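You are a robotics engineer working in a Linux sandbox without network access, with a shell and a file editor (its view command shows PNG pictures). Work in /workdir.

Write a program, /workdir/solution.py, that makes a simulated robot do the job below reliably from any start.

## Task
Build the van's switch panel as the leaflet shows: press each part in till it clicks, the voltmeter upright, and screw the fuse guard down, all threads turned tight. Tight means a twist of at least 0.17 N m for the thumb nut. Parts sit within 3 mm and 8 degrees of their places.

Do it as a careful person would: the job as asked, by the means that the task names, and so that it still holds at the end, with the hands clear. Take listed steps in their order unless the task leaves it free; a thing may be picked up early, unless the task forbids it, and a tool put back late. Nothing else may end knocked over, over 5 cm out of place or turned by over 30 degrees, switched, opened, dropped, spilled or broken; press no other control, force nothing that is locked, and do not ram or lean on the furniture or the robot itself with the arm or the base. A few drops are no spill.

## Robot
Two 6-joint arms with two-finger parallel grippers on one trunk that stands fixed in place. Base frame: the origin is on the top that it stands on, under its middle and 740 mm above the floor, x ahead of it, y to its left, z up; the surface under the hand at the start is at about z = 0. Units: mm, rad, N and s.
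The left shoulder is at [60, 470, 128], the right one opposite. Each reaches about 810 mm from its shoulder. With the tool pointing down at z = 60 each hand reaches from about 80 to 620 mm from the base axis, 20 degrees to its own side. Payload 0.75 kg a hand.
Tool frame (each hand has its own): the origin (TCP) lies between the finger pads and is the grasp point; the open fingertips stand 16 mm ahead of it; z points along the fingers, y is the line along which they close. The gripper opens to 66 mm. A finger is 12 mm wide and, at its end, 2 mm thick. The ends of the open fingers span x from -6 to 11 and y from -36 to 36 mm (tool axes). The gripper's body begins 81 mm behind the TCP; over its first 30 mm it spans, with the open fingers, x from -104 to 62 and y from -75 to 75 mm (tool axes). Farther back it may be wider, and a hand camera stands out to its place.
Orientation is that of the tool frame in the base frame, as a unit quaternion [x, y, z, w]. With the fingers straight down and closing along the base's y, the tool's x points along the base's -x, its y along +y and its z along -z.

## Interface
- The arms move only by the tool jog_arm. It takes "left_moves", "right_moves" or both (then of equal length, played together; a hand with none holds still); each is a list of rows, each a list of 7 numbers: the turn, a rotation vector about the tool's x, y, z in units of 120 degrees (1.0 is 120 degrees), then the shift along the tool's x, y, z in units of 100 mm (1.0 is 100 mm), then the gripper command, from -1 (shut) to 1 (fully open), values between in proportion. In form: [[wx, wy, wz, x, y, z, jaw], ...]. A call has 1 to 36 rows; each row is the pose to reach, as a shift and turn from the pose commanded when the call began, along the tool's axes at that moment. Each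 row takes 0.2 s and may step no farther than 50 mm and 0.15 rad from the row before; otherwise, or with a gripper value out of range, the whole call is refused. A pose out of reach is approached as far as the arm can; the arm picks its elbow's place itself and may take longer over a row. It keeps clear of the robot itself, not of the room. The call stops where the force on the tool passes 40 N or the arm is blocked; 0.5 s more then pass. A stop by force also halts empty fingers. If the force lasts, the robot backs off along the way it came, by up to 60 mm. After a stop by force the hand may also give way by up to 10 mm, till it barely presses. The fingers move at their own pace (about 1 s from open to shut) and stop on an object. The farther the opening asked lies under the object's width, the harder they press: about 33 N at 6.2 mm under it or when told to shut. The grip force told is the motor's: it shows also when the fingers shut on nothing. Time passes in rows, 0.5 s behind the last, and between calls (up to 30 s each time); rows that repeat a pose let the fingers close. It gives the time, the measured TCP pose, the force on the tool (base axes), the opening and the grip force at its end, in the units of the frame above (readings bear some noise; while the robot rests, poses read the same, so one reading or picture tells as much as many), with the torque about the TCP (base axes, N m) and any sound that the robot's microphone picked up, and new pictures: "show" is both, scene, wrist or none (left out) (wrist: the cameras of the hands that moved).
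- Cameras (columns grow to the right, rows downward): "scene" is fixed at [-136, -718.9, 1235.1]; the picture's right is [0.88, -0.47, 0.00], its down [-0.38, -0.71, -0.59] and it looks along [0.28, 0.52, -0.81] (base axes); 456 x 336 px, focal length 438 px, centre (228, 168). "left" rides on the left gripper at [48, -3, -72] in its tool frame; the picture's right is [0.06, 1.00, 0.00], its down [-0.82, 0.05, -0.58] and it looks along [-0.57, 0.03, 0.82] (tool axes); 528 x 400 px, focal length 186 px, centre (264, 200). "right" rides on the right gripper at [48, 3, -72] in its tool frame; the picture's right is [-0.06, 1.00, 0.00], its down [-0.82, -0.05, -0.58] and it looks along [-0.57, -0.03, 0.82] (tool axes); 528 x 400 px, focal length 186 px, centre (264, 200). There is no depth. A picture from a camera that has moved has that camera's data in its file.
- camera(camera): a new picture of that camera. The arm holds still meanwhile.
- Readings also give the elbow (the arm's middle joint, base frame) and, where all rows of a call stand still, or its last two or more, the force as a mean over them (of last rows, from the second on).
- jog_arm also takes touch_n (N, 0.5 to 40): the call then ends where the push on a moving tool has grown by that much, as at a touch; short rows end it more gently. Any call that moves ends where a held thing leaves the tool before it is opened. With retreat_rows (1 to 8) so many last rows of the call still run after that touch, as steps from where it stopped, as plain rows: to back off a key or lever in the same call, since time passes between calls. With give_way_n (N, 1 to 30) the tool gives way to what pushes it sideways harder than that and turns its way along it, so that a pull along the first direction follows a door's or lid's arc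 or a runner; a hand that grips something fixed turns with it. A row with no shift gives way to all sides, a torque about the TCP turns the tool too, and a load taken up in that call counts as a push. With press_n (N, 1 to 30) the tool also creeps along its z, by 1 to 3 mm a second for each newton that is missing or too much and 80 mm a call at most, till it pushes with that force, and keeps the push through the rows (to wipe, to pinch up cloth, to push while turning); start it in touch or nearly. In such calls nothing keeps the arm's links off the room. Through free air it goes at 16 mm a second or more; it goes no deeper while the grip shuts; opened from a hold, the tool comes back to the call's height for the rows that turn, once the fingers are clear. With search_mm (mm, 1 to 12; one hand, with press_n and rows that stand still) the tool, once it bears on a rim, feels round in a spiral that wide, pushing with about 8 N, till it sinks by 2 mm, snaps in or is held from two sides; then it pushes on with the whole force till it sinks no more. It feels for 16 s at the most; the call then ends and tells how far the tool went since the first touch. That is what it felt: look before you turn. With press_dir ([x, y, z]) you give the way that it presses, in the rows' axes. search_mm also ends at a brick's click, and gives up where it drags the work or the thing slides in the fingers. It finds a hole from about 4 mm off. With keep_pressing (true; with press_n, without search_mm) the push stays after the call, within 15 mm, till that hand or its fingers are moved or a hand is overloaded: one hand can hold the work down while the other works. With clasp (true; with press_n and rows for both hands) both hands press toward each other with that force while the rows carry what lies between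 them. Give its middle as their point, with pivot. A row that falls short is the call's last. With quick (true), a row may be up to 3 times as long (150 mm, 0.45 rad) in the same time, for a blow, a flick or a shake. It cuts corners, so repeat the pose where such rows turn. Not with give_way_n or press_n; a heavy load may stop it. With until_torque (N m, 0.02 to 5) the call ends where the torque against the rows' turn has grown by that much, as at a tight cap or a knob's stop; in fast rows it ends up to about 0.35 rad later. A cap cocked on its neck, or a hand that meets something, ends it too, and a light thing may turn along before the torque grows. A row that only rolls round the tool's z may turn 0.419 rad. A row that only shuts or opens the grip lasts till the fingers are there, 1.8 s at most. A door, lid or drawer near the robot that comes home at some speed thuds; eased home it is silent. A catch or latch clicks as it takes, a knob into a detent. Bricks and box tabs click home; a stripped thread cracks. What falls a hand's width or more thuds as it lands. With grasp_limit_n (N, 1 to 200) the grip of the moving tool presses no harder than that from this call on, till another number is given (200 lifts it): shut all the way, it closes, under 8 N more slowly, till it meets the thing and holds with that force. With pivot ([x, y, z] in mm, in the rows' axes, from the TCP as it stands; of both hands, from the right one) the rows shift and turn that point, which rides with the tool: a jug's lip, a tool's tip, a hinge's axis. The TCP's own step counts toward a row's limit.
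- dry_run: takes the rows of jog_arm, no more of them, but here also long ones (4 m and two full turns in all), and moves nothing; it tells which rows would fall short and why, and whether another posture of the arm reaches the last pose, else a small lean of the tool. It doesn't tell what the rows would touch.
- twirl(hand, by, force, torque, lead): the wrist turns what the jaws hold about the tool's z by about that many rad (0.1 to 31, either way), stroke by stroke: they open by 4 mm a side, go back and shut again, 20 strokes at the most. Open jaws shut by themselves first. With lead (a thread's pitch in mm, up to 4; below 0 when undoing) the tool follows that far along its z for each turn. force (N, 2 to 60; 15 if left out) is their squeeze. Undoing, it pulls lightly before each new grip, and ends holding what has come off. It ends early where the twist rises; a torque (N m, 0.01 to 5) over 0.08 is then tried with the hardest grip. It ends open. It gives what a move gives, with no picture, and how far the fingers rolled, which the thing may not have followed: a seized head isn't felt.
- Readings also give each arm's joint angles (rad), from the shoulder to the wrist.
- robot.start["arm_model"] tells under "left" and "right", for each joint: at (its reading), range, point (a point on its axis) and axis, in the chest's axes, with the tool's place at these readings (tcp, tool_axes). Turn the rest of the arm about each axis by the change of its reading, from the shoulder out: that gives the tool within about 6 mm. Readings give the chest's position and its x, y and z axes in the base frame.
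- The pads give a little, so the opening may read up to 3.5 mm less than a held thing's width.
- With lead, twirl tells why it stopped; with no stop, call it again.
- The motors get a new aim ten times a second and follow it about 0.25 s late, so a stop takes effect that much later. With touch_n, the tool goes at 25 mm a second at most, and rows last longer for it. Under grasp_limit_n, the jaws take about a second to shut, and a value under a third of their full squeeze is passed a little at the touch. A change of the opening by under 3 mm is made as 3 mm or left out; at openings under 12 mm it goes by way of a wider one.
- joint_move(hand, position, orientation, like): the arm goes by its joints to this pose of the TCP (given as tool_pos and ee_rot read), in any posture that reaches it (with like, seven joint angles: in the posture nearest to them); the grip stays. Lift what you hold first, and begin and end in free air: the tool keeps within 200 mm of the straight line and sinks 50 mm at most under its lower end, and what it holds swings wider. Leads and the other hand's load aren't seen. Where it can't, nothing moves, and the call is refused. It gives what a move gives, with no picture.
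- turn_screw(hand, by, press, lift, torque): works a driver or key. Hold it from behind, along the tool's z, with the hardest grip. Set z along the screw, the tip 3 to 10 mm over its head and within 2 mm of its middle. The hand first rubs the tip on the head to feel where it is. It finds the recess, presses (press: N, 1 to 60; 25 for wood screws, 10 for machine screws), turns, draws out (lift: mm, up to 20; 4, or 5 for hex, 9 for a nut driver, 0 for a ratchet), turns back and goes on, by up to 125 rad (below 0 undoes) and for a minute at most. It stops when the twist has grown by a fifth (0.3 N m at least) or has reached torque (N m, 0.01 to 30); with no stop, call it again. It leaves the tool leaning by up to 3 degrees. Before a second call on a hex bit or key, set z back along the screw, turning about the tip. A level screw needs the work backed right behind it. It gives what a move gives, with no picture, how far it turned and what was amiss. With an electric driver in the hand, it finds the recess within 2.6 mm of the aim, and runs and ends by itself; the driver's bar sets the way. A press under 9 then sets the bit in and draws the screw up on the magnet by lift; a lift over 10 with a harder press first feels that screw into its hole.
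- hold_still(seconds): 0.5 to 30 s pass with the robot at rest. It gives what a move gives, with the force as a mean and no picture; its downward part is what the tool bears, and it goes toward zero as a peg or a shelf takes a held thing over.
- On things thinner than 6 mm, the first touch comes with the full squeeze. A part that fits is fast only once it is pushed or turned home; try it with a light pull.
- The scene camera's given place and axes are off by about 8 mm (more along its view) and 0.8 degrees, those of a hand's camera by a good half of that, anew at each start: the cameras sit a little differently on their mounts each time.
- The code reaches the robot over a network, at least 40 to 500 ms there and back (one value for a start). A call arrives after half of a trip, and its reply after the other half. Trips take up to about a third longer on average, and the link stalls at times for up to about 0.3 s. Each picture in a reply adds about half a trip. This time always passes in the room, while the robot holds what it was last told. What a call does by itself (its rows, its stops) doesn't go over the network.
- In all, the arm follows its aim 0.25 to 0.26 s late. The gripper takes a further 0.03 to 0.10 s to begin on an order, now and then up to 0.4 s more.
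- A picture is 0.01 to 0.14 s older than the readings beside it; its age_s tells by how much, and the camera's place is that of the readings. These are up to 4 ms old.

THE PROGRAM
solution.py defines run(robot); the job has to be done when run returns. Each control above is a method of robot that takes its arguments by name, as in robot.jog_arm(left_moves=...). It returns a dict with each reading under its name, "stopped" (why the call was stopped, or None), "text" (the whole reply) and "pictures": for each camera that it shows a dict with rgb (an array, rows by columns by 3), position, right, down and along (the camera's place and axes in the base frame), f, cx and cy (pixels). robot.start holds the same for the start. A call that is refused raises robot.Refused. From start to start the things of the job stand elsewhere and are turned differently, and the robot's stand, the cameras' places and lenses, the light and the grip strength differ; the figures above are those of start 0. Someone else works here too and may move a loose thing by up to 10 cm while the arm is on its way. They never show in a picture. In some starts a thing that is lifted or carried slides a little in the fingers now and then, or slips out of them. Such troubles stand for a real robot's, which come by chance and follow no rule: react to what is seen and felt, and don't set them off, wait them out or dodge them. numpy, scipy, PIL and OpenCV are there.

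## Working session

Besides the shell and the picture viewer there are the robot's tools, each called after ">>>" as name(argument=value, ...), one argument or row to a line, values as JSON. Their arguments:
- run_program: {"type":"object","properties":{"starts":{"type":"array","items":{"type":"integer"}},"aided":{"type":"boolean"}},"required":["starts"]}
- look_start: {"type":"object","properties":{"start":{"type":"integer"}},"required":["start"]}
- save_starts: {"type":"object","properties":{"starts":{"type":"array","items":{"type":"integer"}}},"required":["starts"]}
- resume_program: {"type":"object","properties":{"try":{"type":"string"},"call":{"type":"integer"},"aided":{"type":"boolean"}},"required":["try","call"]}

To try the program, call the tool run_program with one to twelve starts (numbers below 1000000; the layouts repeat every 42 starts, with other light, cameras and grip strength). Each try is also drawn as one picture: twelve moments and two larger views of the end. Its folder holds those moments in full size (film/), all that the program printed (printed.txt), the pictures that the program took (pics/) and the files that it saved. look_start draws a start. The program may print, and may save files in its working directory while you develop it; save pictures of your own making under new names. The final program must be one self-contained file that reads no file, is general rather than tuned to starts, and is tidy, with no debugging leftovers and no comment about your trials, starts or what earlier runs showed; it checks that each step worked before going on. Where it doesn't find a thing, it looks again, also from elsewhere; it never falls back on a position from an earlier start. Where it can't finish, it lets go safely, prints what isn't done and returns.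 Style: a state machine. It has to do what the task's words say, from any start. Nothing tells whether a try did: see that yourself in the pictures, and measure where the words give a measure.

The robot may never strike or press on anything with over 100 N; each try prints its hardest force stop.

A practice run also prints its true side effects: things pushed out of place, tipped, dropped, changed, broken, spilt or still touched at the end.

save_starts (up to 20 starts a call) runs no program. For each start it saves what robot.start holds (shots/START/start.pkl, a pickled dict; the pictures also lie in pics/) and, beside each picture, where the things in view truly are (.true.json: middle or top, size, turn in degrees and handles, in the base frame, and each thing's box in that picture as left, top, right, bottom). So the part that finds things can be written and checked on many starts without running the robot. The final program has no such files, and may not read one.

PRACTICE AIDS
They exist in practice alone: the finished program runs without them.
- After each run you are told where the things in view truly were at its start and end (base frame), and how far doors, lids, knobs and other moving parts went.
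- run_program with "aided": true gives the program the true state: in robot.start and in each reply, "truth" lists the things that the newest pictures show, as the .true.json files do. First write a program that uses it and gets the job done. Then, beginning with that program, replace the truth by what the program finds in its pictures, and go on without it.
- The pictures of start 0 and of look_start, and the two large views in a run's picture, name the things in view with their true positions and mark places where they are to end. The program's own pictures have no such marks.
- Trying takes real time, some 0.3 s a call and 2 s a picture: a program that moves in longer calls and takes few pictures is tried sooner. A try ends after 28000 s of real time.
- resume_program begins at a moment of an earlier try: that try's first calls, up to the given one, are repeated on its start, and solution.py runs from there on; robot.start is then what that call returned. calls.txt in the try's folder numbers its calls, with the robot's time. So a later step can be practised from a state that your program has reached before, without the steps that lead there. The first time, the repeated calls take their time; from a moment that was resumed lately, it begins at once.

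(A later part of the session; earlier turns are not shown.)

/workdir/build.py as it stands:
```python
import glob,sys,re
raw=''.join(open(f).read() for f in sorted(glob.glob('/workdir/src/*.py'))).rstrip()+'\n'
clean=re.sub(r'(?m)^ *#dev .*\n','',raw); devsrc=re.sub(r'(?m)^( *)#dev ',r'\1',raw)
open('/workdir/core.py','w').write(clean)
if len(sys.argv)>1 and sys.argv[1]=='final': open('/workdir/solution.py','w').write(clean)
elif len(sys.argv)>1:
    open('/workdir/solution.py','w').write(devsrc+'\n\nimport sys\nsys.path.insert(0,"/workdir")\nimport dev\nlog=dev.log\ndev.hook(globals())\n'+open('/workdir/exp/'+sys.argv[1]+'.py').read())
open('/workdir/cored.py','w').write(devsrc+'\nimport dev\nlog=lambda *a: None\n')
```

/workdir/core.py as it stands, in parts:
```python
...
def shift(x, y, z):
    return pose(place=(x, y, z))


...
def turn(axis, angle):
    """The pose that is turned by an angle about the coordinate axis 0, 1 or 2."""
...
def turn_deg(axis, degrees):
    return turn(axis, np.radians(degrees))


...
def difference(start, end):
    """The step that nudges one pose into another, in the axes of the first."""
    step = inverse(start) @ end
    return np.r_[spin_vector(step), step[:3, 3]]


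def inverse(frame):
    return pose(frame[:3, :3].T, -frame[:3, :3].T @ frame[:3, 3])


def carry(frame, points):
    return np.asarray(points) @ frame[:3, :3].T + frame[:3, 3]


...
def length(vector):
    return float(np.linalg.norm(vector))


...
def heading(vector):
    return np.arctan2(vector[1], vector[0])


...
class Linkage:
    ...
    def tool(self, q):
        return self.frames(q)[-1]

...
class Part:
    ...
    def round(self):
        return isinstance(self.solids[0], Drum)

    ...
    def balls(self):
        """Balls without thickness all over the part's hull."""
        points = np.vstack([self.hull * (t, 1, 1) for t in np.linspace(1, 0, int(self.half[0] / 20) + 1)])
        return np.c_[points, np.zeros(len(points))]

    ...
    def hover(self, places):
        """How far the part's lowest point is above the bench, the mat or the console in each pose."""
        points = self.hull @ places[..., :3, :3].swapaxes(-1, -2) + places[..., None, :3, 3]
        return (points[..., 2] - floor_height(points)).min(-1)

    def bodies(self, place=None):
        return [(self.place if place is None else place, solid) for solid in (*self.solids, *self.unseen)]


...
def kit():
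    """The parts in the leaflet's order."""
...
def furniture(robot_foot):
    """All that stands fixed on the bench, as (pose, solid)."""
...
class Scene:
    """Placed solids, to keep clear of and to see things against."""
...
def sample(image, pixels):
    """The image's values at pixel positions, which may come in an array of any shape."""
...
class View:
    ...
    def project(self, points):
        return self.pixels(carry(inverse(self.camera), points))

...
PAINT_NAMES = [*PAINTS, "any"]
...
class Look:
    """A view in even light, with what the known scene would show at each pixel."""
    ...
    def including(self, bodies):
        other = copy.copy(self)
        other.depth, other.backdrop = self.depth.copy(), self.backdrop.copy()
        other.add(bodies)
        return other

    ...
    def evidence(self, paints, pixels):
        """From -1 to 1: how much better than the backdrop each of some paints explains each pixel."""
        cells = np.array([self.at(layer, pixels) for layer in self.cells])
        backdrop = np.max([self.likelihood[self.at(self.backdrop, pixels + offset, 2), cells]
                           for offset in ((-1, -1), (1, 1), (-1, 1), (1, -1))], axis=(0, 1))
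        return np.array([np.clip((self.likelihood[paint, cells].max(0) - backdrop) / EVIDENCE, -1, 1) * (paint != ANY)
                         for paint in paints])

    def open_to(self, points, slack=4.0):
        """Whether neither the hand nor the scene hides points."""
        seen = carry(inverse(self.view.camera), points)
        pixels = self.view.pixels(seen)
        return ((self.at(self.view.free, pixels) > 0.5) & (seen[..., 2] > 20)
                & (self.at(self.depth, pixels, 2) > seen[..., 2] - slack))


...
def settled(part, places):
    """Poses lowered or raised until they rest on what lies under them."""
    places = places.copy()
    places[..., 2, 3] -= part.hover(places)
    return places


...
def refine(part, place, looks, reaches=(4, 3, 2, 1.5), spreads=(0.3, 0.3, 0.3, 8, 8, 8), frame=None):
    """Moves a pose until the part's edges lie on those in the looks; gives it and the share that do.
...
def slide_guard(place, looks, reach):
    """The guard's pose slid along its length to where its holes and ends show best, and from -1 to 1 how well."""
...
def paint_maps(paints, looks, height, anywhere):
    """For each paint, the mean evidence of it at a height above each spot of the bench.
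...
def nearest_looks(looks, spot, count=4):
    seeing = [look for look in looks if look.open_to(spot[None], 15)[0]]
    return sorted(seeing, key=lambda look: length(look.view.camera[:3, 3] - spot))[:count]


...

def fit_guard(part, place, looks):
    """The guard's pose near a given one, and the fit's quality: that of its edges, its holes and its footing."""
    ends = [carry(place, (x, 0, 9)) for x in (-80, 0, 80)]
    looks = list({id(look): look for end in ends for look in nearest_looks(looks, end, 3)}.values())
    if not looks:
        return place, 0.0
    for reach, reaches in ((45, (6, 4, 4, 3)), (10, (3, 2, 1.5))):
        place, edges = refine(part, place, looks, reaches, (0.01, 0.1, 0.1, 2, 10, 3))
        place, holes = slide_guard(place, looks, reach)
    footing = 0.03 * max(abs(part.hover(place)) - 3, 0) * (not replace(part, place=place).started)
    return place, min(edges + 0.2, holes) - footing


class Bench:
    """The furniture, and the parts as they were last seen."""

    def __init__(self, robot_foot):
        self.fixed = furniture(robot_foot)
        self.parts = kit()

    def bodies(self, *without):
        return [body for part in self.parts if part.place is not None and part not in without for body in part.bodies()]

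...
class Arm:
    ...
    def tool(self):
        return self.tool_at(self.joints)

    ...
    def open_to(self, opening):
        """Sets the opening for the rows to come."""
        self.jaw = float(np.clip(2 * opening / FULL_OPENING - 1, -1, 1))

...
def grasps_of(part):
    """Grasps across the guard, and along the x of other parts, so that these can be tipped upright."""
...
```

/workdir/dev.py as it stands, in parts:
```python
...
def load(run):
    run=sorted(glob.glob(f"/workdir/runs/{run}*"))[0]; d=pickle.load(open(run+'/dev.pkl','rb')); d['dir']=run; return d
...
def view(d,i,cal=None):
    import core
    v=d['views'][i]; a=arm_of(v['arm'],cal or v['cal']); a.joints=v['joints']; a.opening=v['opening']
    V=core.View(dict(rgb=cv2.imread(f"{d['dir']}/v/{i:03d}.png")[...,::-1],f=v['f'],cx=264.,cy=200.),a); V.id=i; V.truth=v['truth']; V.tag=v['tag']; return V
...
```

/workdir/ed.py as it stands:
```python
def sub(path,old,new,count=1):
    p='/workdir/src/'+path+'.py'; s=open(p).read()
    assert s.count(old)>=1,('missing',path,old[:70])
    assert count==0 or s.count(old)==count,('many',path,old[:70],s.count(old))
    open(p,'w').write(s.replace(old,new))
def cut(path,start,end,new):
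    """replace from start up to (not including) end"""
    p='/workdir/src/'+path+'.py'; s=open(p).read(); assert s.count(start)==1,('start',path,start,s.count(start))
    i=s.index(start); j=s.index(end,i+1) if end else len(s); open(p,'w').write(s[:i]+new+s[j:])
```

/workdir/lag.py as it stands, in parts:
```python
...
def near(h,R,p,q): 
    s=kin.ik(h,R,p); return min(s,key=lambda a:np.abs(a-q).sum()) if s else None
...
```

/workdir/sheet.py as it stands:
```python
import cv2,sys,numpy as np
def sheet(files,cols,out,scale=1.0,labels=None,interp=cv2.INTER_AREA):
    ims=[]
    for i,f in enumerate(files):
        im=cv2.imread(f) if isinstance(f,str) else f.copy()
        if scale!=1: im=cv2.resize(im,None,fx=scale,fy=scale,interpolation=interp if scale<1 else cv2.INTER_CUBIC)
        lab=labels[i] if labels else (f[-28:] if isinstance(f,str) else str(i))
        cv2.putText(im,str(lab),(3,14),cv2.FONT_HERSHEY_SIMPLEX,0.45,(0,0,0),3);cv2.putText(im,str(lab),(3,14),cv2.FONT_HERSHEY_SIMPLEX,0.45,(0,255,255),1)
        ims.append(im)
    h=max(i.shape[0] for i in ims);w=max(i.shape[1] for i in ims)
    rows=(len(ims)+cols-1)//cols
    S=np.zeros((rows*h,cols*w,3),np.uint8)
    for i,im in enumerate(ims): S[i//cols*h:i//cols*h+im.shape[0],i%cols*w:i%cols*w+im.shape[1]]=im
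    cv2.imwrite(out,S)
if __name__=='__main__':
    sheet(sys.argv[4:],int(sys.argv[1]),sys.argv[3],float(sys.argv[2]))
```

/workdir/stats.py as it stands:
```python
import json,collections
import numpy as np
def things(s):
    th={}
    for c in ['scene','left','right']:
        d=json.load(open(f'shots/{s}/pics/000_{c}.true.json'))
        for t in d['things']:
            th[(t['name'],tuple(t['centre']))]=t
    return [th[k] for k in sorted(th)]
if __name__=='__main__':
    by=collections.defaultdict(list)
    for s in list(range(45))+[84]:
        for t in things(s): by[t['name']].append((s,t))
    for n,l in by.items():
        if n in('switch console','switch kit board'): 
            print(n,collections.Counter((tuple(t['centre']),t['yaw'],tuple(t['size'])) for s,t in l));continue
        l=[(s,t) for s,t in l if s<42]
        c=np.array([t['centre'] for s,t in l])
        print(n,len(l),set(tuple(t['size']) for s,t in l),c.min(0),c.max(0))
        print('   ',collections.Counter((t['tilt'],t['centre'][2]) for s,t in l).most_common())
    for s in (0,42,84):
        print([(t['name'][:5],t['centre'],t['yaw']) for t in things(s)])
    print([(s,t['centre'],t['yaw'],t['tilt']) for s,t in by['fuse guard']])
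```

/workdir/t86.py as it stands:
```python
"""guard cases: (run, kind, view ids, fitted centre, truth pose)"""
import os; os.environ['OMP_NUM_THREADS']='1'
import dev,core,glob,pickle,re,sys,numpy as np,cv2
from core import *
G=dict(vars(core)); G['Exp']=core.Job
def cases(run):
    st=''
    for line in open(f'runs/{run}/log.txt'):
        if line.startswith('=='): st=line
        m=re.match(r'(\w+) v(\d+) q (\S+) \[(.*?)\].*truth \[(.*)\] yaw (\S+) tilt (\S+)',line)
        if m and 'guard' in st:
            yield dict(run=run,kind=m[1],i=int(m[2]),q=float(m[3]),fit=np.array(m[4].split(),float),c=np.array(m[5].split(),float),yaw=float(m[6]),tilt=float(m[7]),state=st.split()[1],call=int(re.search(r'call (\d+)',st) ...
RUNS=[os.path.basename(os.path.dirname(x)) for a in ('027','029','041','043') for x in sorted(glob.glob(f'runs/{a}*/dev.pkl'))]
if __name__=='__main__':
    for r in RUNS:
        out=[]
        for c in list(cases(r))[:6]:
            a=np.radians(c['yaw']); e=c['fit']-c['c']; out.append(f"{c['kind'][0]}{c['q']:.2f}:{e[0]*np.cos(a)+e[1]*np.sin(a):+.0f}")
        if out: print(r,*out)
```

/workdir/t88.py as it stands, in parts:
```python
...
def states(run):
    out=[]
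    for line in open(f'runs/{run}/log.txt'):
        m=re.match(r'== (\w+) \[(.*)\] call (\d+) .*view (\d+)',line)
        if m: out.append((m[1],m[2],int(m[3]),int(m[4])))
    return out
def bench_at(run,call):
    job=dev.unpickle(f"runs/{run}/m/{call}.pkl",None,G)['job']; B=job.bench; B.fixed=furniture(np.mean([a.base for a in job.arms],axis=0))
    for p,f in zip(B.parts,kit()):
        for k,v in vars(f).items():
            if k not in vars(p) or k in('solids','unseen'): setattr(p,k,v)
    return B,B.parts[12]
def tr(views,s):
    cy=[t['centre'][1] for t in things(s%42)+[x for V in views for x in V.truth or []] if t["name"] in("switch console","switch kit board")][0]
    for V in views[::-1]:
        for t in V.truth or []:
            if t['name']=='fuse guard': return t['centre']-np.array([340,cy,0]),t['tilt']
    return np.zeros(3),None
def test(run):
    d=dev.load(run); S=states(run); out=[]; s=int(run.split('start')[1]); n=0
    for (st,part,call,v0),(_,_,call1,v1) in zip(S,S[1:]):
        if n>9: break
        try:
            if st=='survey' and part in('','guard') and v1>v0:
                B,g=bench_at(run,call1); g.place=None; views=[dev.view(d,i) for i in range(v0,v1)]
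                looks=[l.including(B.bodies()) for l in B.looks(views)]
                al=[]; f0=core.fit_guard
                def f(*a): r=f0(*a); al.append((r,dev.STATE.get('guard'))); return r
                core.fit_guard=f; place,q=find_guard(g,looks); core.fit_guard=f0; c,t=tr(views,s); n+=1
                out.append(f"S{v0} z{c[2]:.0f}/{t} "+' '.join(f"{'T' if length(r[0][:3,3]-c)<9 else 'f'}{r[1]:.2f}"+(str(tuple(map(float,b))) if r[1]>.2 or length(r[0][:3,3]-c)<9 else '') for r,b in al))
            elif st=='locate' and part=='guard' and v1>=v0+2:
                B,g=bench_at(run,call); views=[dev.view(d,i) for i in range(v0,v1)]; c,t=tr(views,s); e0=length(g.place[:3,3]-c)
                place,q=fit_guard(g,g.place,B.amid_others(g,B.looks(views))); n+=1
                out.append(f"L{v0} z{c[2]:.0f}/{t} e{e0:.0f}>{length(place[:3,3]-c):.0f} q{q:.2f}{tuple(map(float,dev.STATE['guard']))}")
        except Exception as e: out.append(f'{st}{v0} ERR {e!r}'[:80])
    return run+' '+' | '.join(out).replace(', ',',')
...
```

View /workdir/view/a.png

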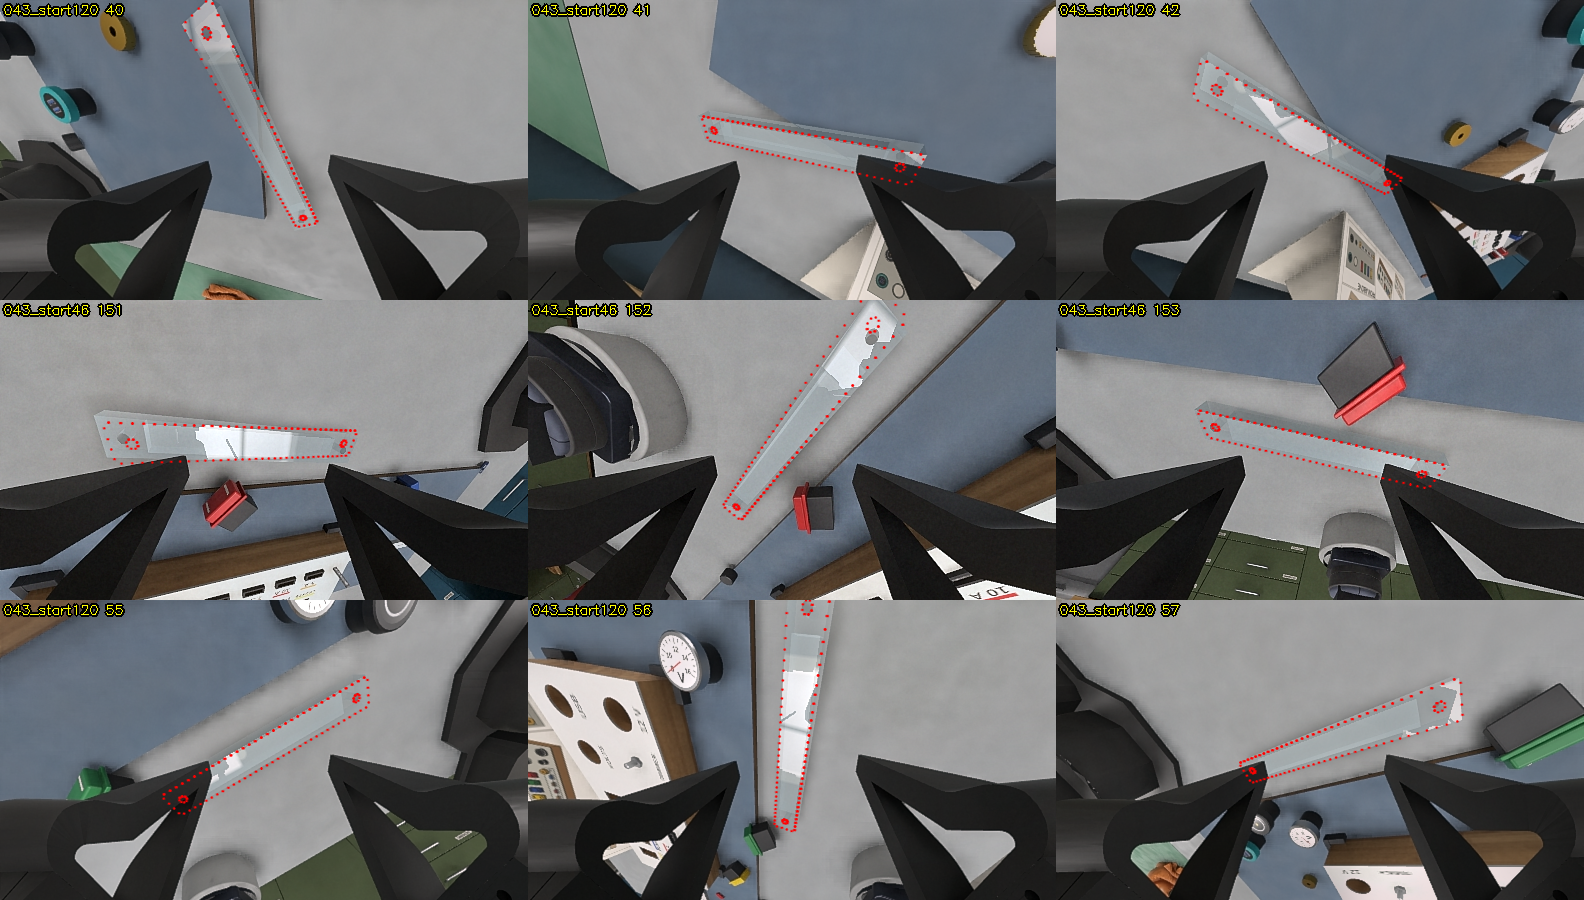

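```bash
cd /workdir && python3 - <<'EOF'
from ed import *
sub('b_kit','''        points = self.hull @ places[..., :3, :3].swapaxes(-1, -2) + places[..., None, :3, 3]
''','''        points = self.balls[:, :3] if self.kind == "guard" else self.hull
        points = points @ places[..., :3, :3].swapaxes(-1, -2) + places[..., None, :3, 3]
''')
cut('e_survey','def fit_guard(part, place, looks):','class Bench:','''def lying_lowest(part, place):
    """How the guard comes to rest at a pose's spot and heading: level, or leaning on the mat's edge."""
    level = shift(*place[:2, 3], 40) @ turn(2, heading(place[:3, 0]))
    places = settled(part, np.array([level @ turn_deg(1, pitch) @ turn_deg(0, roll)
                                     for pitch in np.arange(-5, 5.1, 0.5) for roll in range(-14, 15, 2)]))
    return places[places[:, 2, 3].argmin()]


def fit_guard(part, start, looks):
    """The guard's pose near a given one, and the fit's quality: that of its edges, its holes and its footing."""
    ends = [carry(start, (x, 0, 9)) for x in (-80, 0, 80)]
    looks = list({id(look): look for end in ends for look in nearest_looks(looks, end, 3)}.values())
    fits = [(start, 0.0)]
    for place, freedom in ((lying_lowest(part, start), 0.1), (lying_lowest(part, start), 1), (start, 1)) if looks else ():
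        spreads = (0.03 * freedom, 0.03 * freedom, 0.1, 2, 10, 3 * freedom)
        for reach, reaches in ((45, (6, 4, 4, 3)), (10, (3, 2)), (3, (2, 1.5))):
            place, edges = refine(part, place, looks, reaches, spreads)
            place, holes = slide_guard(place, looks, reach)
        footing = 0.03 * max(abs(part.hover(place)) - 3, 0) * (not replace(part, place=place).started)
        fits.append((place, min(edges + 0.2, holes) - footing))
        #dev dev.STATE['guard'] = max((fits[-1][1], round(edges, 2), round(holes, 2), round(footing, 2), len(fits)), dev.STATE['guard'] if len(fits) > 2 else (-9,))
    return max(fits, key=lambda fit: fit[1])


''')
EOF
python3 build.py full; sed -i "s/tuple(map(float,b))/tuple(map(float,b[1:]))/; s/tuple(map(float,dev.STATE\['guard'\]))/tuple(map(float,dev.STATE['guard'][1:]))/" t88.py
cat > t90.py <<'EOF'
from t88 import *
from sheet import sheet
ims=[];lab=[]
for run,v in [a.split(':') for a in sys.argv[1:]]:
    d=dev.load(run); S=states(run)
    (st,part,call,v0),(_,_,call1,v1)=[x for x in zip(S,S[1:]) if x[0][3]==int(v) and x[1][3]>int(v)][0]
    B,g=bench_at(run,call1); g.place=None; views=[dev.view(d,i) for i in range(v0,v1)]; looks=[l.including(B.bodies()) for l in B.looks(views)]
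    m=paint_maps(["clear"], looks, 18, True)[0]; c,_=tr(views,int(run.split('start')[1]))
    ims.append(cv2.cvtColor(cv2.resize((m*127+127).clip(0,255).astype(np.uint8)[::-1,::-1],None,fx=2,fy=2,interpolation=0),cv2.COLOR_GRAY2BGR)); lab.append(f'{run} {v} {c}')
    for L in nearest_looks(looks,c,9):
        top=carry(shift(*c)@turn_deg(2,90),[(x,y,9) for x in range(-70,71,8) for y in (-6,6)]); top=top[L.open_to(top)]
        print(L.view.id,np.median(sample(L.rgb,L.view.project(top)),axis=0),np.median(sample(L.rgb,L.view.project(top+(-30,0,0))),axis=0),L.evidence([PAINT_NAMES.index('clear')],L.view.project(top)).mean().round(2))
sheet(ims,2,'view/a.png',1,lab)
EOF
python3 t90.py 043_start120:61 043_start93:116; python3 t88.py 043 | cut -c1-700
```

```text
61 [161.83 169.86 172.08] [160.52 160.09 160.17] -0.07
62 [199.17 195.16 195.37] [160.89 160.77 160.81] -0.26
69 [212.93 209.21 209.71] [160.29 160.65 160.85] 0.43
71 [157.65 165.01 166.94] [162.82 162.67 162.51] -0.12
79 [181.71 168.88 169.15] [161.08 160.91 161.16] -0.98
78 [138.49 146.29 148.73] [166.76 166.54 166.58] 0.16
126 [161.3  169.61 173.49] [160.47 160.75 160.89] 0.17
127 [195.24 199.03 201.73] [161.38 161.76 161.46] 0.43
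134 [217.59 219.71 222.08] [162.16 161.51 160.91] 0.57
116 [157.72 166.15 169.06] [164.53 164.55 164.04] 0.06
124 [231.52 232.63 236.02] [161.74 162.05 161.47] 0.92
123 [129.81 137.7  140.47] [163.33 163.13 163.01] 0.44
043_start108 S20 z18/0 T0.87(0.67,0.88,0.0,2.0) f0.04 f0.10 f0.14 | L40 z18/0 e1>1 q0.72(0.69,0.72,0.0,2.0) | L70 z18/0 e2>1 q0.93(0.74,0.93,0.0,2.0) | L121 z18/0 e1>1 q0.92(0.72,0.92,0.0,3.0) | L148 z18/0 e0>0 q0.92(0.72,0.93,0.0,2.0) | L158 z62/0 e1>1 q0.58(0.38,0.84,0.0,4.0)
043_start109 S19 z18/0 T0.92(0.72,0.96,0.0,2.0) f0.00 f0.15 f0.09 | L39 z18/0 e1>1 q0.85(0.76,0.85,0.0,2.0) | L89 z9/0 e11>1 q0.61(0.41,0.65,0.0,2.0) | L125 z9/0 e4>1 q0.65(0.45,0.68,0.0,3.0) | L146 z9/0 e2>2 q0.61(0.48,0.61,0.0,2.0)
043_start115 S20 z17/5 T0.56(0.36,0.8,0.0,2.0) f0.00 f0.00 f0.00 | L40 z17/5 e3>2 q0.70(0.5,0.73,0.0,3.0) | L73 z13/90 e11>11 q0.00(0.17,-0.09,0.0,2.0) | S76 z13/90 f0.00 f0.00 T0.00(0.24,-0.03,0.0,2.0) f0.20(0.24,0.2,0.0,2.0) | S96 z13/90 f0.34(0.14,0.53,0.0,2.0) f0.00 f0.00 f0.31(0.11,0.59,0.0,2.0) | L105 z13/90 e375>375 q0.00(0.23,-0.13,0.0,2.0) | S108 z13/90 f0.27(0.1,0.27,0.0,2.0) f0.28(0.36,0.28,0.0,2.0) f0.25(0.05,0.29,0.0,2.0) f0.00 | L117 z13/90 e391>391 q0.00(0.17,-0.3,0.01,2.0) | S120 z13/90 f0.00 f0.00 f0.27(0.09,0.27,0.0,2.0) T0.00(0.2,-0.08,0.0,2.0) | L140 z13/90 e622>622 q0.00(0.11,-0.7,0.0,2.0)
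043_start118 S20 z18/0 T0.91(0.71,0.96,0.0,4.0) f0.00 f0.00 f0.00 | L40 z18/0 e1>1 q0.92(0.78,0.92,0.0,4.0) | L44 z18/0 e31>31 q0.00(0.03,-0.09,0.0,3.0) | L47 z18/0 e1>1 q0.83(0.75,0.83,0.0,3.0) | L101 z18/0 e4>1 q0.92(0.75,0.92,0.0,2.0) | L125 z18/0 e0>0 q0.93(0.75,0.93,0.0,4.0) | L162 z62/0 e2>1 q0.71(0.51,0.84,0.0,2.0)
043_start120 S20 z17/8 T0.61(0.41,0.82,0.0,2.0) f0.00 f0.00 f0.03 | L40 z17/8 e2>1 q0.61(0.41,0.84,0.0,2.0) | L55 z9/0 e0>1 q0.44(0.24,0.62,0.0,4.0) | L58 z9/0 e383>383 q0.00(0.01,-0.32,0.0,3.0) | S61 z9/0 f0.00 f0.00 f0.00 f0.00 | S81 z9/0 f0.12 f0.00 f0.00 f0.00 | L101 z9/0 e662>662 q0.00(0.12,-0.36,0.0,2.0) | L105 z9/0 e667>667 q0.00(0.1,-0.16,0.0,3.0) | L109 z9/0 e667>667 q0.00(0.1,-0.45,0.0,2.0) | L113 z9/0 e667>667 q0.00(0.21,-0.05,0.0,3.0)
043_start123 S28 z18/0 T0.71(0.51,0.82,0.0,4.0) f0.21(0.23,0.21,0.0,4.0) f0.00 f0.00 | L47 z18/0 e2>2 q0.81(0.61,0.87,0.0,3.0)
043_start46 S20 z18/0 T0.77(0.57,0.96,0.0,2.0) f0.00 f0.00 f0.10 | L40 z18/0 e1>1 q0.91(0.71,0.92,0.0,2.0) | L61 z9/0 e2>1 q0.60(0.4,0.8,0.0,2.0) | L109 z9/0 e1>1 q0.51(0.31,0.82,0.0,2.0) | S112 z9/0 T0.57(0.37,0.9,0.0,4.0) f0.13 f0.00 f0.01 | L122 z9/0 e2>1 q0.52(0.32,0.72,0.0,3.0) | L151 z9/0 e5>1 q0.65(0.45,0.81,0.0,2.0) | L175 z9/0 e2>1 q0.55(0.35,0.8,0.0,2.0) | L190 z9/0 e3>1 q0.53(0.33,0.87,0.0,3.0)
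043_start93 S20 z18/0 T0.76(0.56,0.85,0.0,2.0) f0.00 f0.00 f0.00 | L40 z18/0 e1>1 q0.83(0.63,0.83,0.0,2.0) | L110 z9/0 e4>1 q0.50(0.3,0.84,0.0,2.0) | L113 z9/0 e186>186 q0.00(0.1,-0.12,0.0,2.0) | S116 z9/0 f0.00 f0.00 f0.27(0.08,0.27,0.0,2.0) f0.00 | S136 z9/0 f0.00 f0.00 f0.29(0.1,0.29,0.0,2.0) f0.36(0.16,0.54,0.0,2.0) | L146 z9/0 e657>657 q0.00(0.05,-0.37,0.0,2.0) | L150 z9/0 e669>669 q0.00(0.12,-0.12,0.0,3.0) | L154 z9/0 e660>660 q0.00(0.02,-0.15,0.0,3.0) | L157 z9/0 e669>669 q0.00(0.1,-0.21,0.0,3.0)
```

View /workdir/view/a.png

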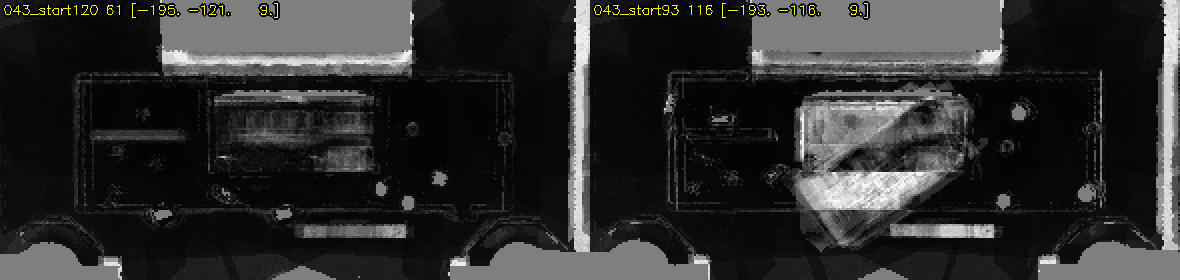

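```bash
cd /workdir && grep -n "RESULT\|SETBACK\|reply" runs/043_start93/log.txt | cut -c1-230 | head -40
```

```text
43:RESULT 0 (0, 0, 0) 1.5 truth [-46.  49.  64.] yaw 90.0 tilt 1 [] [[340.0, -20.0, 45.0]]
58:reply None {"right joints allow a turn about the tool's z of": [3.316, -2.618], 'the right tool went since the first touch': [-1.0, -0.9, -4.0]} [-2.6 -0.2  5.7] 25.0
60:RESULT 1 (0, 0, 0) 5.9 truth [-46.  50.  67.] yaw 90.0 tilt 3 [(np.float64(-0.3), 'truth [-47.  49.  62.] yaw 90.0 tilt 0')] [[340.0, -20.0, 45.0]]
75:RESULT 2 (0, 0, 0) 1.8 truth [-45.  49.  65.] yaw 90.0 tilt 0 [] [[340.0, -20.0, 45.0]]
90:RESULT 3 (0, 0, 0.8) 2.5 truth [-46.  50.  65.] yaw 90.0 tilt 1 [] [[340.0, -20.0, 45.0]]
102:reply None {"right joints allow a turn about the tool's z of": [3.316, -2.618], 'the right tool went since the first touch': [-0.3, -0.9, -1.0]} [ 0.1 -4.   8. ] 25.0
104:RESULT 4 (0, 0, -0.8) 17.9 truth [-46.  50.  81.] yaw 90.0 tilt 1 [(np.float64(-1.6), 'truth [-46.  48.  62.] yaw 90.0 tilt 0')] [[340.0, -20.0, 45.0]]
119:reply None {"right joints allow a turn about the tool's z of": [3.316, -2.618], 'the right tool went since the first touch': [-0.3, -1.0, -1.1]} [-2.6 -3.9  8.5] 25.0
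121:RESULT 5 (1.5, 0, 0) 5.9 truth [-47.  51.  69.] yaw 90.0 tilt 1 [(np.float64(-2.4), 'truth [-47.  49.  62.] yaw 90.0 tilt 0')] [[340.0, -21.0, 45.0]]
133:reply None {"right joints allow a turn about the tool's z of": [3.316, -2.618], 'the right tool went since the first touch': [1.0, 0.7, -0.4]} [-0.1  1.1  4.5] 25.0
135:RESULT 6 (-1.5, 0, 0) 19.5 truth [-47.  49.  84.] yaw 90.0 tilt 1 [(np.float64(-2.1), 'truth [-46.  50.  62.] yaw 90.0 tilt 0')] [[340.0, -21.0, 45.0]]
145:reply None {"right joints allow a turn about the tool's z of": [3.491, -2.618], 'the right tool went since the first touch': [-0.1, -1.2, 0.1]} [-5.4 -5.8 10. ] 25.0
147:RESULT 7 (0, 0, 1.4) 24.8 truth [-47.  50.  87.] yaw 91.0 tilt 1 [(np.float64(-0.2), 'truth [-47.  49.  62.] yaw 90.0 tilt 1')] [[339.0, -21.0, 45.0]]
156:reply stopped in row 2 (right hand): it sank and bears again, or is held from two sides; the commanded pose is now the measured one {"right joints allow a turn about the tool's z of": [3.491, -2.443], 'the right tool went sinc
159:reply None {"right joints allow a turn about the tool's z of": [3.491, -2.443], 'the right tool went since the first touch': [-0.6, -1.7, 0.1]} [-3.5 -2.7 11.3] 25.0
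161:RESULT 8 (0, 0, -1.4) 26.9 truth [-47.  50.  90.] yaw 89.0 tilt 2 [(np.float64(4.2), 'truth [-47.  49.  69.] yaw 90.0 tilt 2'), (np.float64(2.2), 'truth [-48.  48.  69.] yaw 90.0 tilt 2')] [[338.0, -21.0, 49.0]]
167:SETBACK it has shifted in the fingers
177:reply stopped in row 2 (right hand): it sank and bears again, or is held from two sides; the commanded pose is now the measured one {"right joints allow a turn about the tool's z of": [3.491, -2.618], 'the right tool went sinc
179:reply stopped in row 2 (right hand): it sank and bears again, or is held from two sides; the commanded pose is now the measured one {"right joints allow a turn about the tool's z of": [3.491, -2.618], 'the right tool went sinc
181:RESULT 9 (0, 1.5, 0) 30.9 truth [-49.  52.  96.] yaw 90.0 tilt 2 [(np.float64(4.4), 'truth [-47.  48.  68.] yaw 90.0 tilt 2'), (np.float64(-1.4), 'truth [-45.  50.  63.] yaw 90.0 tilt 0')] [[340.0, -19.0, 45.0]]
190:reply stopped in row 2 (right hand): it sank and bears again, or is held from two sides; the commanded pose is now the measured one {"right joints allow a turn about the tool's z of": [3.316, -2.618], 'the right tool went sinc
192:RESULT 10 (0, -1.5, 0) 24.9 truth [-45.  50.  88.] yaw 90.0 tilt 1 [(np.float64(-0.4), 'truth [-46.  49.  62.] yaw 90.0 tilt 0')] [[340.0, -19.0, 45.0]]
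207:RESULT 11 (2.5, 0, 0) 2.0 truth [-46.  50.  65.] yaw 90.0 tilt 1 [] [[340.0, -19.0, 45.0]]
216:reply stopped in row 2 (right hand): it sank and bears again, or is held from two sides; the commanded pose is now the measured one {"right joints allow a turn about the tool's z of": [3.316, -2.618], 'the right tool went sinc
218:RESULT 12 (-2.5, 0, 0) 27.4 truth [-45.  45.  89.] yaw 90.0 tilt 0 [(np.float64(0.5), 'truth [-46.  50.  63.] yaw 89.0 tilt 1')] [[340.0, -19.0, 45.0]]
227:reply stopped in row 2 (right hand): it sank and bears again, or is held from two sides; the commanded pose is now the measured one {"right joints allow a turn about the tool's z of": [3.491, -2.618], 'the right tool went sinc
230:reply None {"right joints allow a turn about the tool's z of": [3.491, -2.618], 'the right tool went since the first touch': [-1.9, -0.3, -0.9]} [5.7 6.2 8.7] 25.0
232:RESULT 13 (0, 0, 2.2) 26.3 truth [-46.  50.  89.] yaw 92.0 tilt 0 [(np.float64(18.1), 'truth [-48.  49.  80.] yaw 91.0 tilt 6'), (np.float64(16.9), 'truth [-50.  49.  80.] yaw 92.0 tilt 6')] [[340.0, -20.0, 45.0]]
233:SETBACK it did not find its way in
240:SETBACK it has shifted in the fingers
250:reply stopped in row 2 (right hand): it sank and bears again, or is held from two sides; the commanded pose is now the measured one {"right joints allow a turn about the tool's z of": [3.316, -2.618], 'the right tool went sinc
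253:reply None {"right joints allow a turn about the tool's z of": [3.316, -2.618], 'the right tool went since the first touch': [-2.9, 0.0, -1.0]} [-5.8 -8.1 10.5] 25.0
255:RESULT 14 retry 26.5 truth [-50.  52.  95.] yaw 90.0 tilt 2 [(np.float64(18.1), 'truth [-51.  48.  86.] yaw 89.0 tilt 4'), (np.float64(17.5), 'truth [-54.  48.  86.] yaw 89.0 tilt 4')] [[337.0, -20.0, 49.0]]
256:SETBACK it did not find its way in
268:SETBACK it is not where it was seen
273:SETBACK it is not where it was seen
290:SETBACK the fingers did not close on it
300:SETBACK the fingers did not close on it
307:SETBACK the right arm was stopped: stopped in row 24 (right hand): the force on the tool passed its limit at 54 N (the readings are from after the stop); the commanded pose is now the measured one
314:SETBACK the right arm was stopped: stopped in row 22 (right hand): the force on the tool passed its limit at 77 N (the readings are from after the stop); the commanded pose is now the measured one
```

```bash
cd /workdir && cat > t91.py <<'EOF'
"""slide_guard on single looks"""
from t88 import *
def test(run):
    d=dev.load(run); out={'pre':[],'hand':[],'seat':[],'ins':[]}
    g=kit()[12]
    for c in cases(run):
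        if c['kind'] not in out or c['tilt']>9: continue
        k='ins' if c['kind']=='hand' and c['state']=='insert' else c['kind']
        if len(out[k])>3: continue
        V=dev.view(d,c['i']); L=Look(V,Scene(furniture(np.array([-340,0,0]))),glare=True)
        if c['kind']=='seat': place=shift(*c['fit'])@turn_deg(2,90)
        else: place=V.tool@inverse(min(grasps_of(g),key=lambda gr:abs((V.tool@inverse(gr.tool))[2,0])).tool); place[:3,3]=c['fit']
        place,e=refine(g,place,[L],spreads=(.01,.01,.02,.3,.5,.3))
        r=[]
        for off in(0,14):
            p,h=slide_guard(place@shift(off,0,0),[L],20); r.append((difference(place,p)[3],h))
        out[k].append(f"{r[0][0]:+.0f}/{r[0][1]:.2f}"+(f"[{r[1][0]:+.0f}]" if abs(r[1][0]-r[0][0])>1 else '')+f"e{e:.1f}")
    return run+' '+' | '.join(k+' '+' '.join(v) for k,v in out.items() if v)
if __name__=='__main__':
    from multiprocessing import Pool
    with Pool(2) as P:
        for s in P.imap(test,[r for r in RUNS if r[:3] in sys.argv[1:]]): print(s,flush=True)
EOF
python3 t91.py 029 041 043
```

```text
029_start46 pre +1/0.82e0.7 | hand +0/0.75[+2]e0.6 | seat +0/0.80e0.3 | ins +0/0.75[+1]e0.5
029_start47 pre +0/0.86e0.7 | hand -0/0.73e0.6 | seat -2/0.58e0.4 | ins -0/0.73e0.5
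029_start48 pre +0/0.64e0.6 | hand +2/0.46e0.4 | seat -2/0.66e0.4 | ins +0/0.75e0.4 +3/0.58e0.4
029_start58 pre +0/0.75e0.7 | hand +0/0.62e0.5 | seat +0/0.60e0.4 | ins -1/0.75e0.7 +12/0.39e0.4
029_start62 pre -0/0.64e0.7 | hand +1/0.79e0.6 | seat +1/0.79e0.6 | ins +1/0.70e0.5
029_start63 pre -0/0.73e0.6 | hand +0/0.48e0.4 | seat +1/0.73e0.7 | ins +0/0.73e0.6 -1/0.34e0.2
029_start69 pre +0/0.82e0.6 | hand -1/0.70e0.6 | seat -0/0.58e0.5 | ins -0/0.71e0.6 +0/0.70e0.5
029_start7 pre +0/0.53e0.6 | hand -0/0.47e0.6 | seat -0/0.68e0.5 | ins +0/0.65e0.6 -2/0.68e0.5
029_start70 pre -0/0.74e0.5 | hand +2/0.46e0.4 | seat +0/0.63e0.5 | ins -0/0.77e0.6 +5/0.42e0.4
029_start71 
029_start77 pre +2/0.62e0.7 | hand +0/0.52e0.5 | seat -0/0.71e0.6 | ins +0/0.77e0.6
041_start102 pre +1/0.71e0.6 | hand +2/0.61e0.5 | seat -0/0.71e0.4 | ins -1/0.74e0.5
041_start106 pre +0/0.37e0.4 | hand +1/-0.08e0.2 | seat +0/0.69e0.4 | ins +4/0.19e0.4 +0/0.37e0.4
041_start107 pre -0/0.68e0.6 | hand +0/0.25e0.5 | seat +0/0.71e0.6 | ins -0/0.64e0.6
041_start85 
041_start93 pre +2/0.73e0.8 | hand +0/0.74e0.7 | seat +0/0.83e0.7 | ins -12/0.56[-5]e0.4
041_start95 pre -1/0.83e0.8 | hand +0/0.43e0.6 | seat -0/0.76e0.5 | ins +0/0.71e0.6
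041_start96 
041_start97 pre +0/0.85e0.7 | hand +0/0.42e0.6 | seat +0/0.68e0.5 | ins +0/0.74e0.5
041_start98 pre +0/0.61e0.8 | hand -1/0.37e0.6 | seat +0/0.75e0.6 | ins -7/0.73e0.4
041_start99 pre -0/0.80e0.6 | hand +0/0.51e0.7 | seat -1/0.71e0.6 | ins +0/0.73e0.5
043_start108 pre +0/0.75e0.8 +0/0.79e0.9 +0/0.74e0.8 +0/0.72e0.8 | hand +0/0.75e0.7 +0/0.75e0.7 +2/0.75e0.6 +0/0.75e0.6 | ins +0/0.75e0.6 +2/0.67e0.6 +2/0.74e0.6 +0/0.75e0.6
043_start109 pre +0/0.78e0.8 +0/0.64e0.6 +0/0.68e0.7 +2/0.53e0.4 | hand +0/0.75e0.6 +0/0.74e0.5 +0/0.72e0.6 +0/0.74e0.6 | ins -1/0.75e0.5 +0/0.73e0.5 +0/0.71e0.6 +1/0.73e0.5
043_start115 pre +0/0.45e0.4 | hand +0/0.15e0.2 +0/0.60e0.3 +0/0.63e0.5 -6/0.71e0.3 | ins +0/0.51e0.5 +0/0.69e0.4 +0/0.60e0.3 +0/0.60e0.5
043_start118 pre +12/-0.07[+33]e0.1 -0/0.81e0.8 +0/0.83e0.7 +0/0.86e0.8 | hand +0/0.73e0.7 +1/0.71e0.5 +1/0.76e0.6 +1/0.76e0.6 | ins +0/0.75e0.6 +0/0.74e0.6 +1/0.79e0.6 +1/0.67e0.6
043_start120 pre +13/-0.03e0.5 +11/0.25e0.5 -6/-0.61e0.4 +8/-0.63[+24]e0.4 | hand +4/0.66e0.5 +3/0.59e0.4 +7/0.52e0.4 +3/0.04e0.3 | ins +20/0.17e0.1 +3/0.69e0.4 +6/0.60e0.3
043_start123 pre +0/0.46e0.5 | hand +3/0.16e0.4 +0/0.77e0.5 +1/0.75e0.6 +0/0.76e0.6 | ins +0/0.80e0.6 -1/0.76e0.6 +0/0.66e0.5 +0/0.69e0.5
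043_start46 pre +0/0.82e0.7 +0/0.73e0.7 +0/0.66e0.4 -10/0.72[-6]e0.6 | hand +0/0.75e0.5 +0/0.75e0.4 +0/0.75[+2]e0.4 +9/0.25e0.3 | ins +0/0.75[+2]e0.5 +0/0.75[+1]e0.4 +10/0.42e0.5 +11/0.34e0.5
043_start93 pre +1/0.77e0.7 +14/-0.02e0.5 +15/-0.17[+27]e0.4 | hand +0/0.69e0.7 +0/0.74e0.6 +0/0.73e0.7 +0/0.76e0.7 | ins +1/0.76e0.6 +0/0.76e0.6 +0/0.70e0.6 +0/0.73e0.6
```

```bash
cd /workdir && cat > t92.py <<'EOF'
from t88 import *
def test(run):
    d=dev.load(run); out=[]; g=kit()[12]; n=Counter()
    for c in cases(run):
        k='ins' if c['kind']=='hand' and c['state']=='insert' else c['kind']
        if k=='close' or c['tilt']>9 or length(c['fit']-c['c'])>12 or n[k]>3: continue
        n[k]+=1
        V=dev.view(d,c['i']); L=Look(V,Scene(furniture(np.array([-340,0,0]))),glare=True)
        if c['kind']=='seat': place=shift(*c['fit'])@turn_deg(2,90)
        else: place=V.tool@inverse(min(grasps_of(g),key=lambda gr:abs((V.tool@inverse(gr.tool))[2,0])).tool); place[:3,3]=c['fit']
        place,e=refine(g,place,[L],spreads=(.01,.01,.02,.3,.5,.3))
        a=np.radians(c['yaw']); u=np.array([np.cos(a),np.sin(a),0]); tru=(c['c']-c['fit'])@place[:3,0]
        for off in(0,6,-6,14,-14):
            p0=place@shift(off,0,0); near,far=(slide_guard(p0,[L],r) for r in(2,20))
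            out.append((run,k,c['i'],off,near[1],far[1],difference(place,far[0])[3],tru,c['tilt']))
    return out
if __name__=='__main__':
    from multiprocessing import Pool
    with Pool(2) as P: R=sum(P.map(test,[r for r in RUNS if r[:3] in sys.argv[1:]]),[])
    for m in(.2,.3,.4):
      for k in('pre','hand','ins','seat'):
        r=[x for x in R if x[1]==k]; flag=lambda x:x[5]>max(x[4]+m,.5)
        print(m,k,'false',[(x[0][-8:],x[2],round(x[6]),round(x[7]),x[8]) for x in r if x[3]==0 and flag(x)],'of',len(r)//5,'| caught',[sum(flag(x) and abs(x[6])<3 for x in r if x[3]==o) for o in(6,-6,14,-14)])
EOF
python3 t92.py 027 029 041 043
```

```text
0.2 pre false [('_start46', 154, -10, -7, 0.0)] of 38 | caught [np.int64(32), np.int64(31), np.int64(32), np.int64(33)]
0.2 hand false [('start115', 55, -6, 1, 3.0), ('start120', 53, 7, 0, 1.0)] of 52 | caught [np.int64(34), np.int64(30), np.int64(32), np.int64(31)]
0.2 ins false [('_start93', 155, -12, -1, 4.0), ('_start98', 185, -7, 0, 4.0), ('start120', 51, 6, 1, 2.0)] of 58 | caught [np.int64(44), np.int64(42), np.int64(44), np.int64(45)]
0.2 seat false [] of 20 | caught [np.int64(20), np.int64(20), np.int64(20), np.int64(17)]
0.3 pre false [('_start46', 154, -10, -7, 0.0)] of 38 | caught [np.int64(32), np.int64(31), np.int64(32), np.int64(32)]
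0.3 hand false [('start115', 55, -6, 1, 3.0), ('start120', 53, 7, 0, 1.0)] of 52 | caught [np.int64(33), np.int64(29), np.int64(32), np.int64(31)]
0.3 ins false [('_start93', 155, -12, -1, 4.0), ('_start98', 185, -7, 0, 4.0), ('start120', 51, 6, 1, 2.0)] of 58 | caught [np.int64(42), np.int64(41), np.int64(44), np.int64(44)]
0.3 seat false [] of 20 | caught [np.int64(19), np.int64(18), np.int64(17), np.int64(12)]
0.4 pre false [('_start46', 154, -10, -7, 0.0)] of 38 | caught [np.int64(31), np.int64(28), np.int64(30), np.int64(29)]
0.4 hand false [('start115', 55, -6, 1, 3.0)] of 52 | caught [np.int64(31), np.int64(28), np.int64(31), np.int64(30)]
0.4 ins false [('_start93', 155, -12, -1, 4.0), ('_start98', 185, -7, 0, 4.0), ('start120', 51, 6, 1, 2.0)] of 58 | caught [np.int64(41), np.int64(36), np.int64(41), np.int64(42)]
0.4 seat false [] of 20 | caught [np.int64(18), np.int64(16), np.int64(15), np.int64(5)]
```

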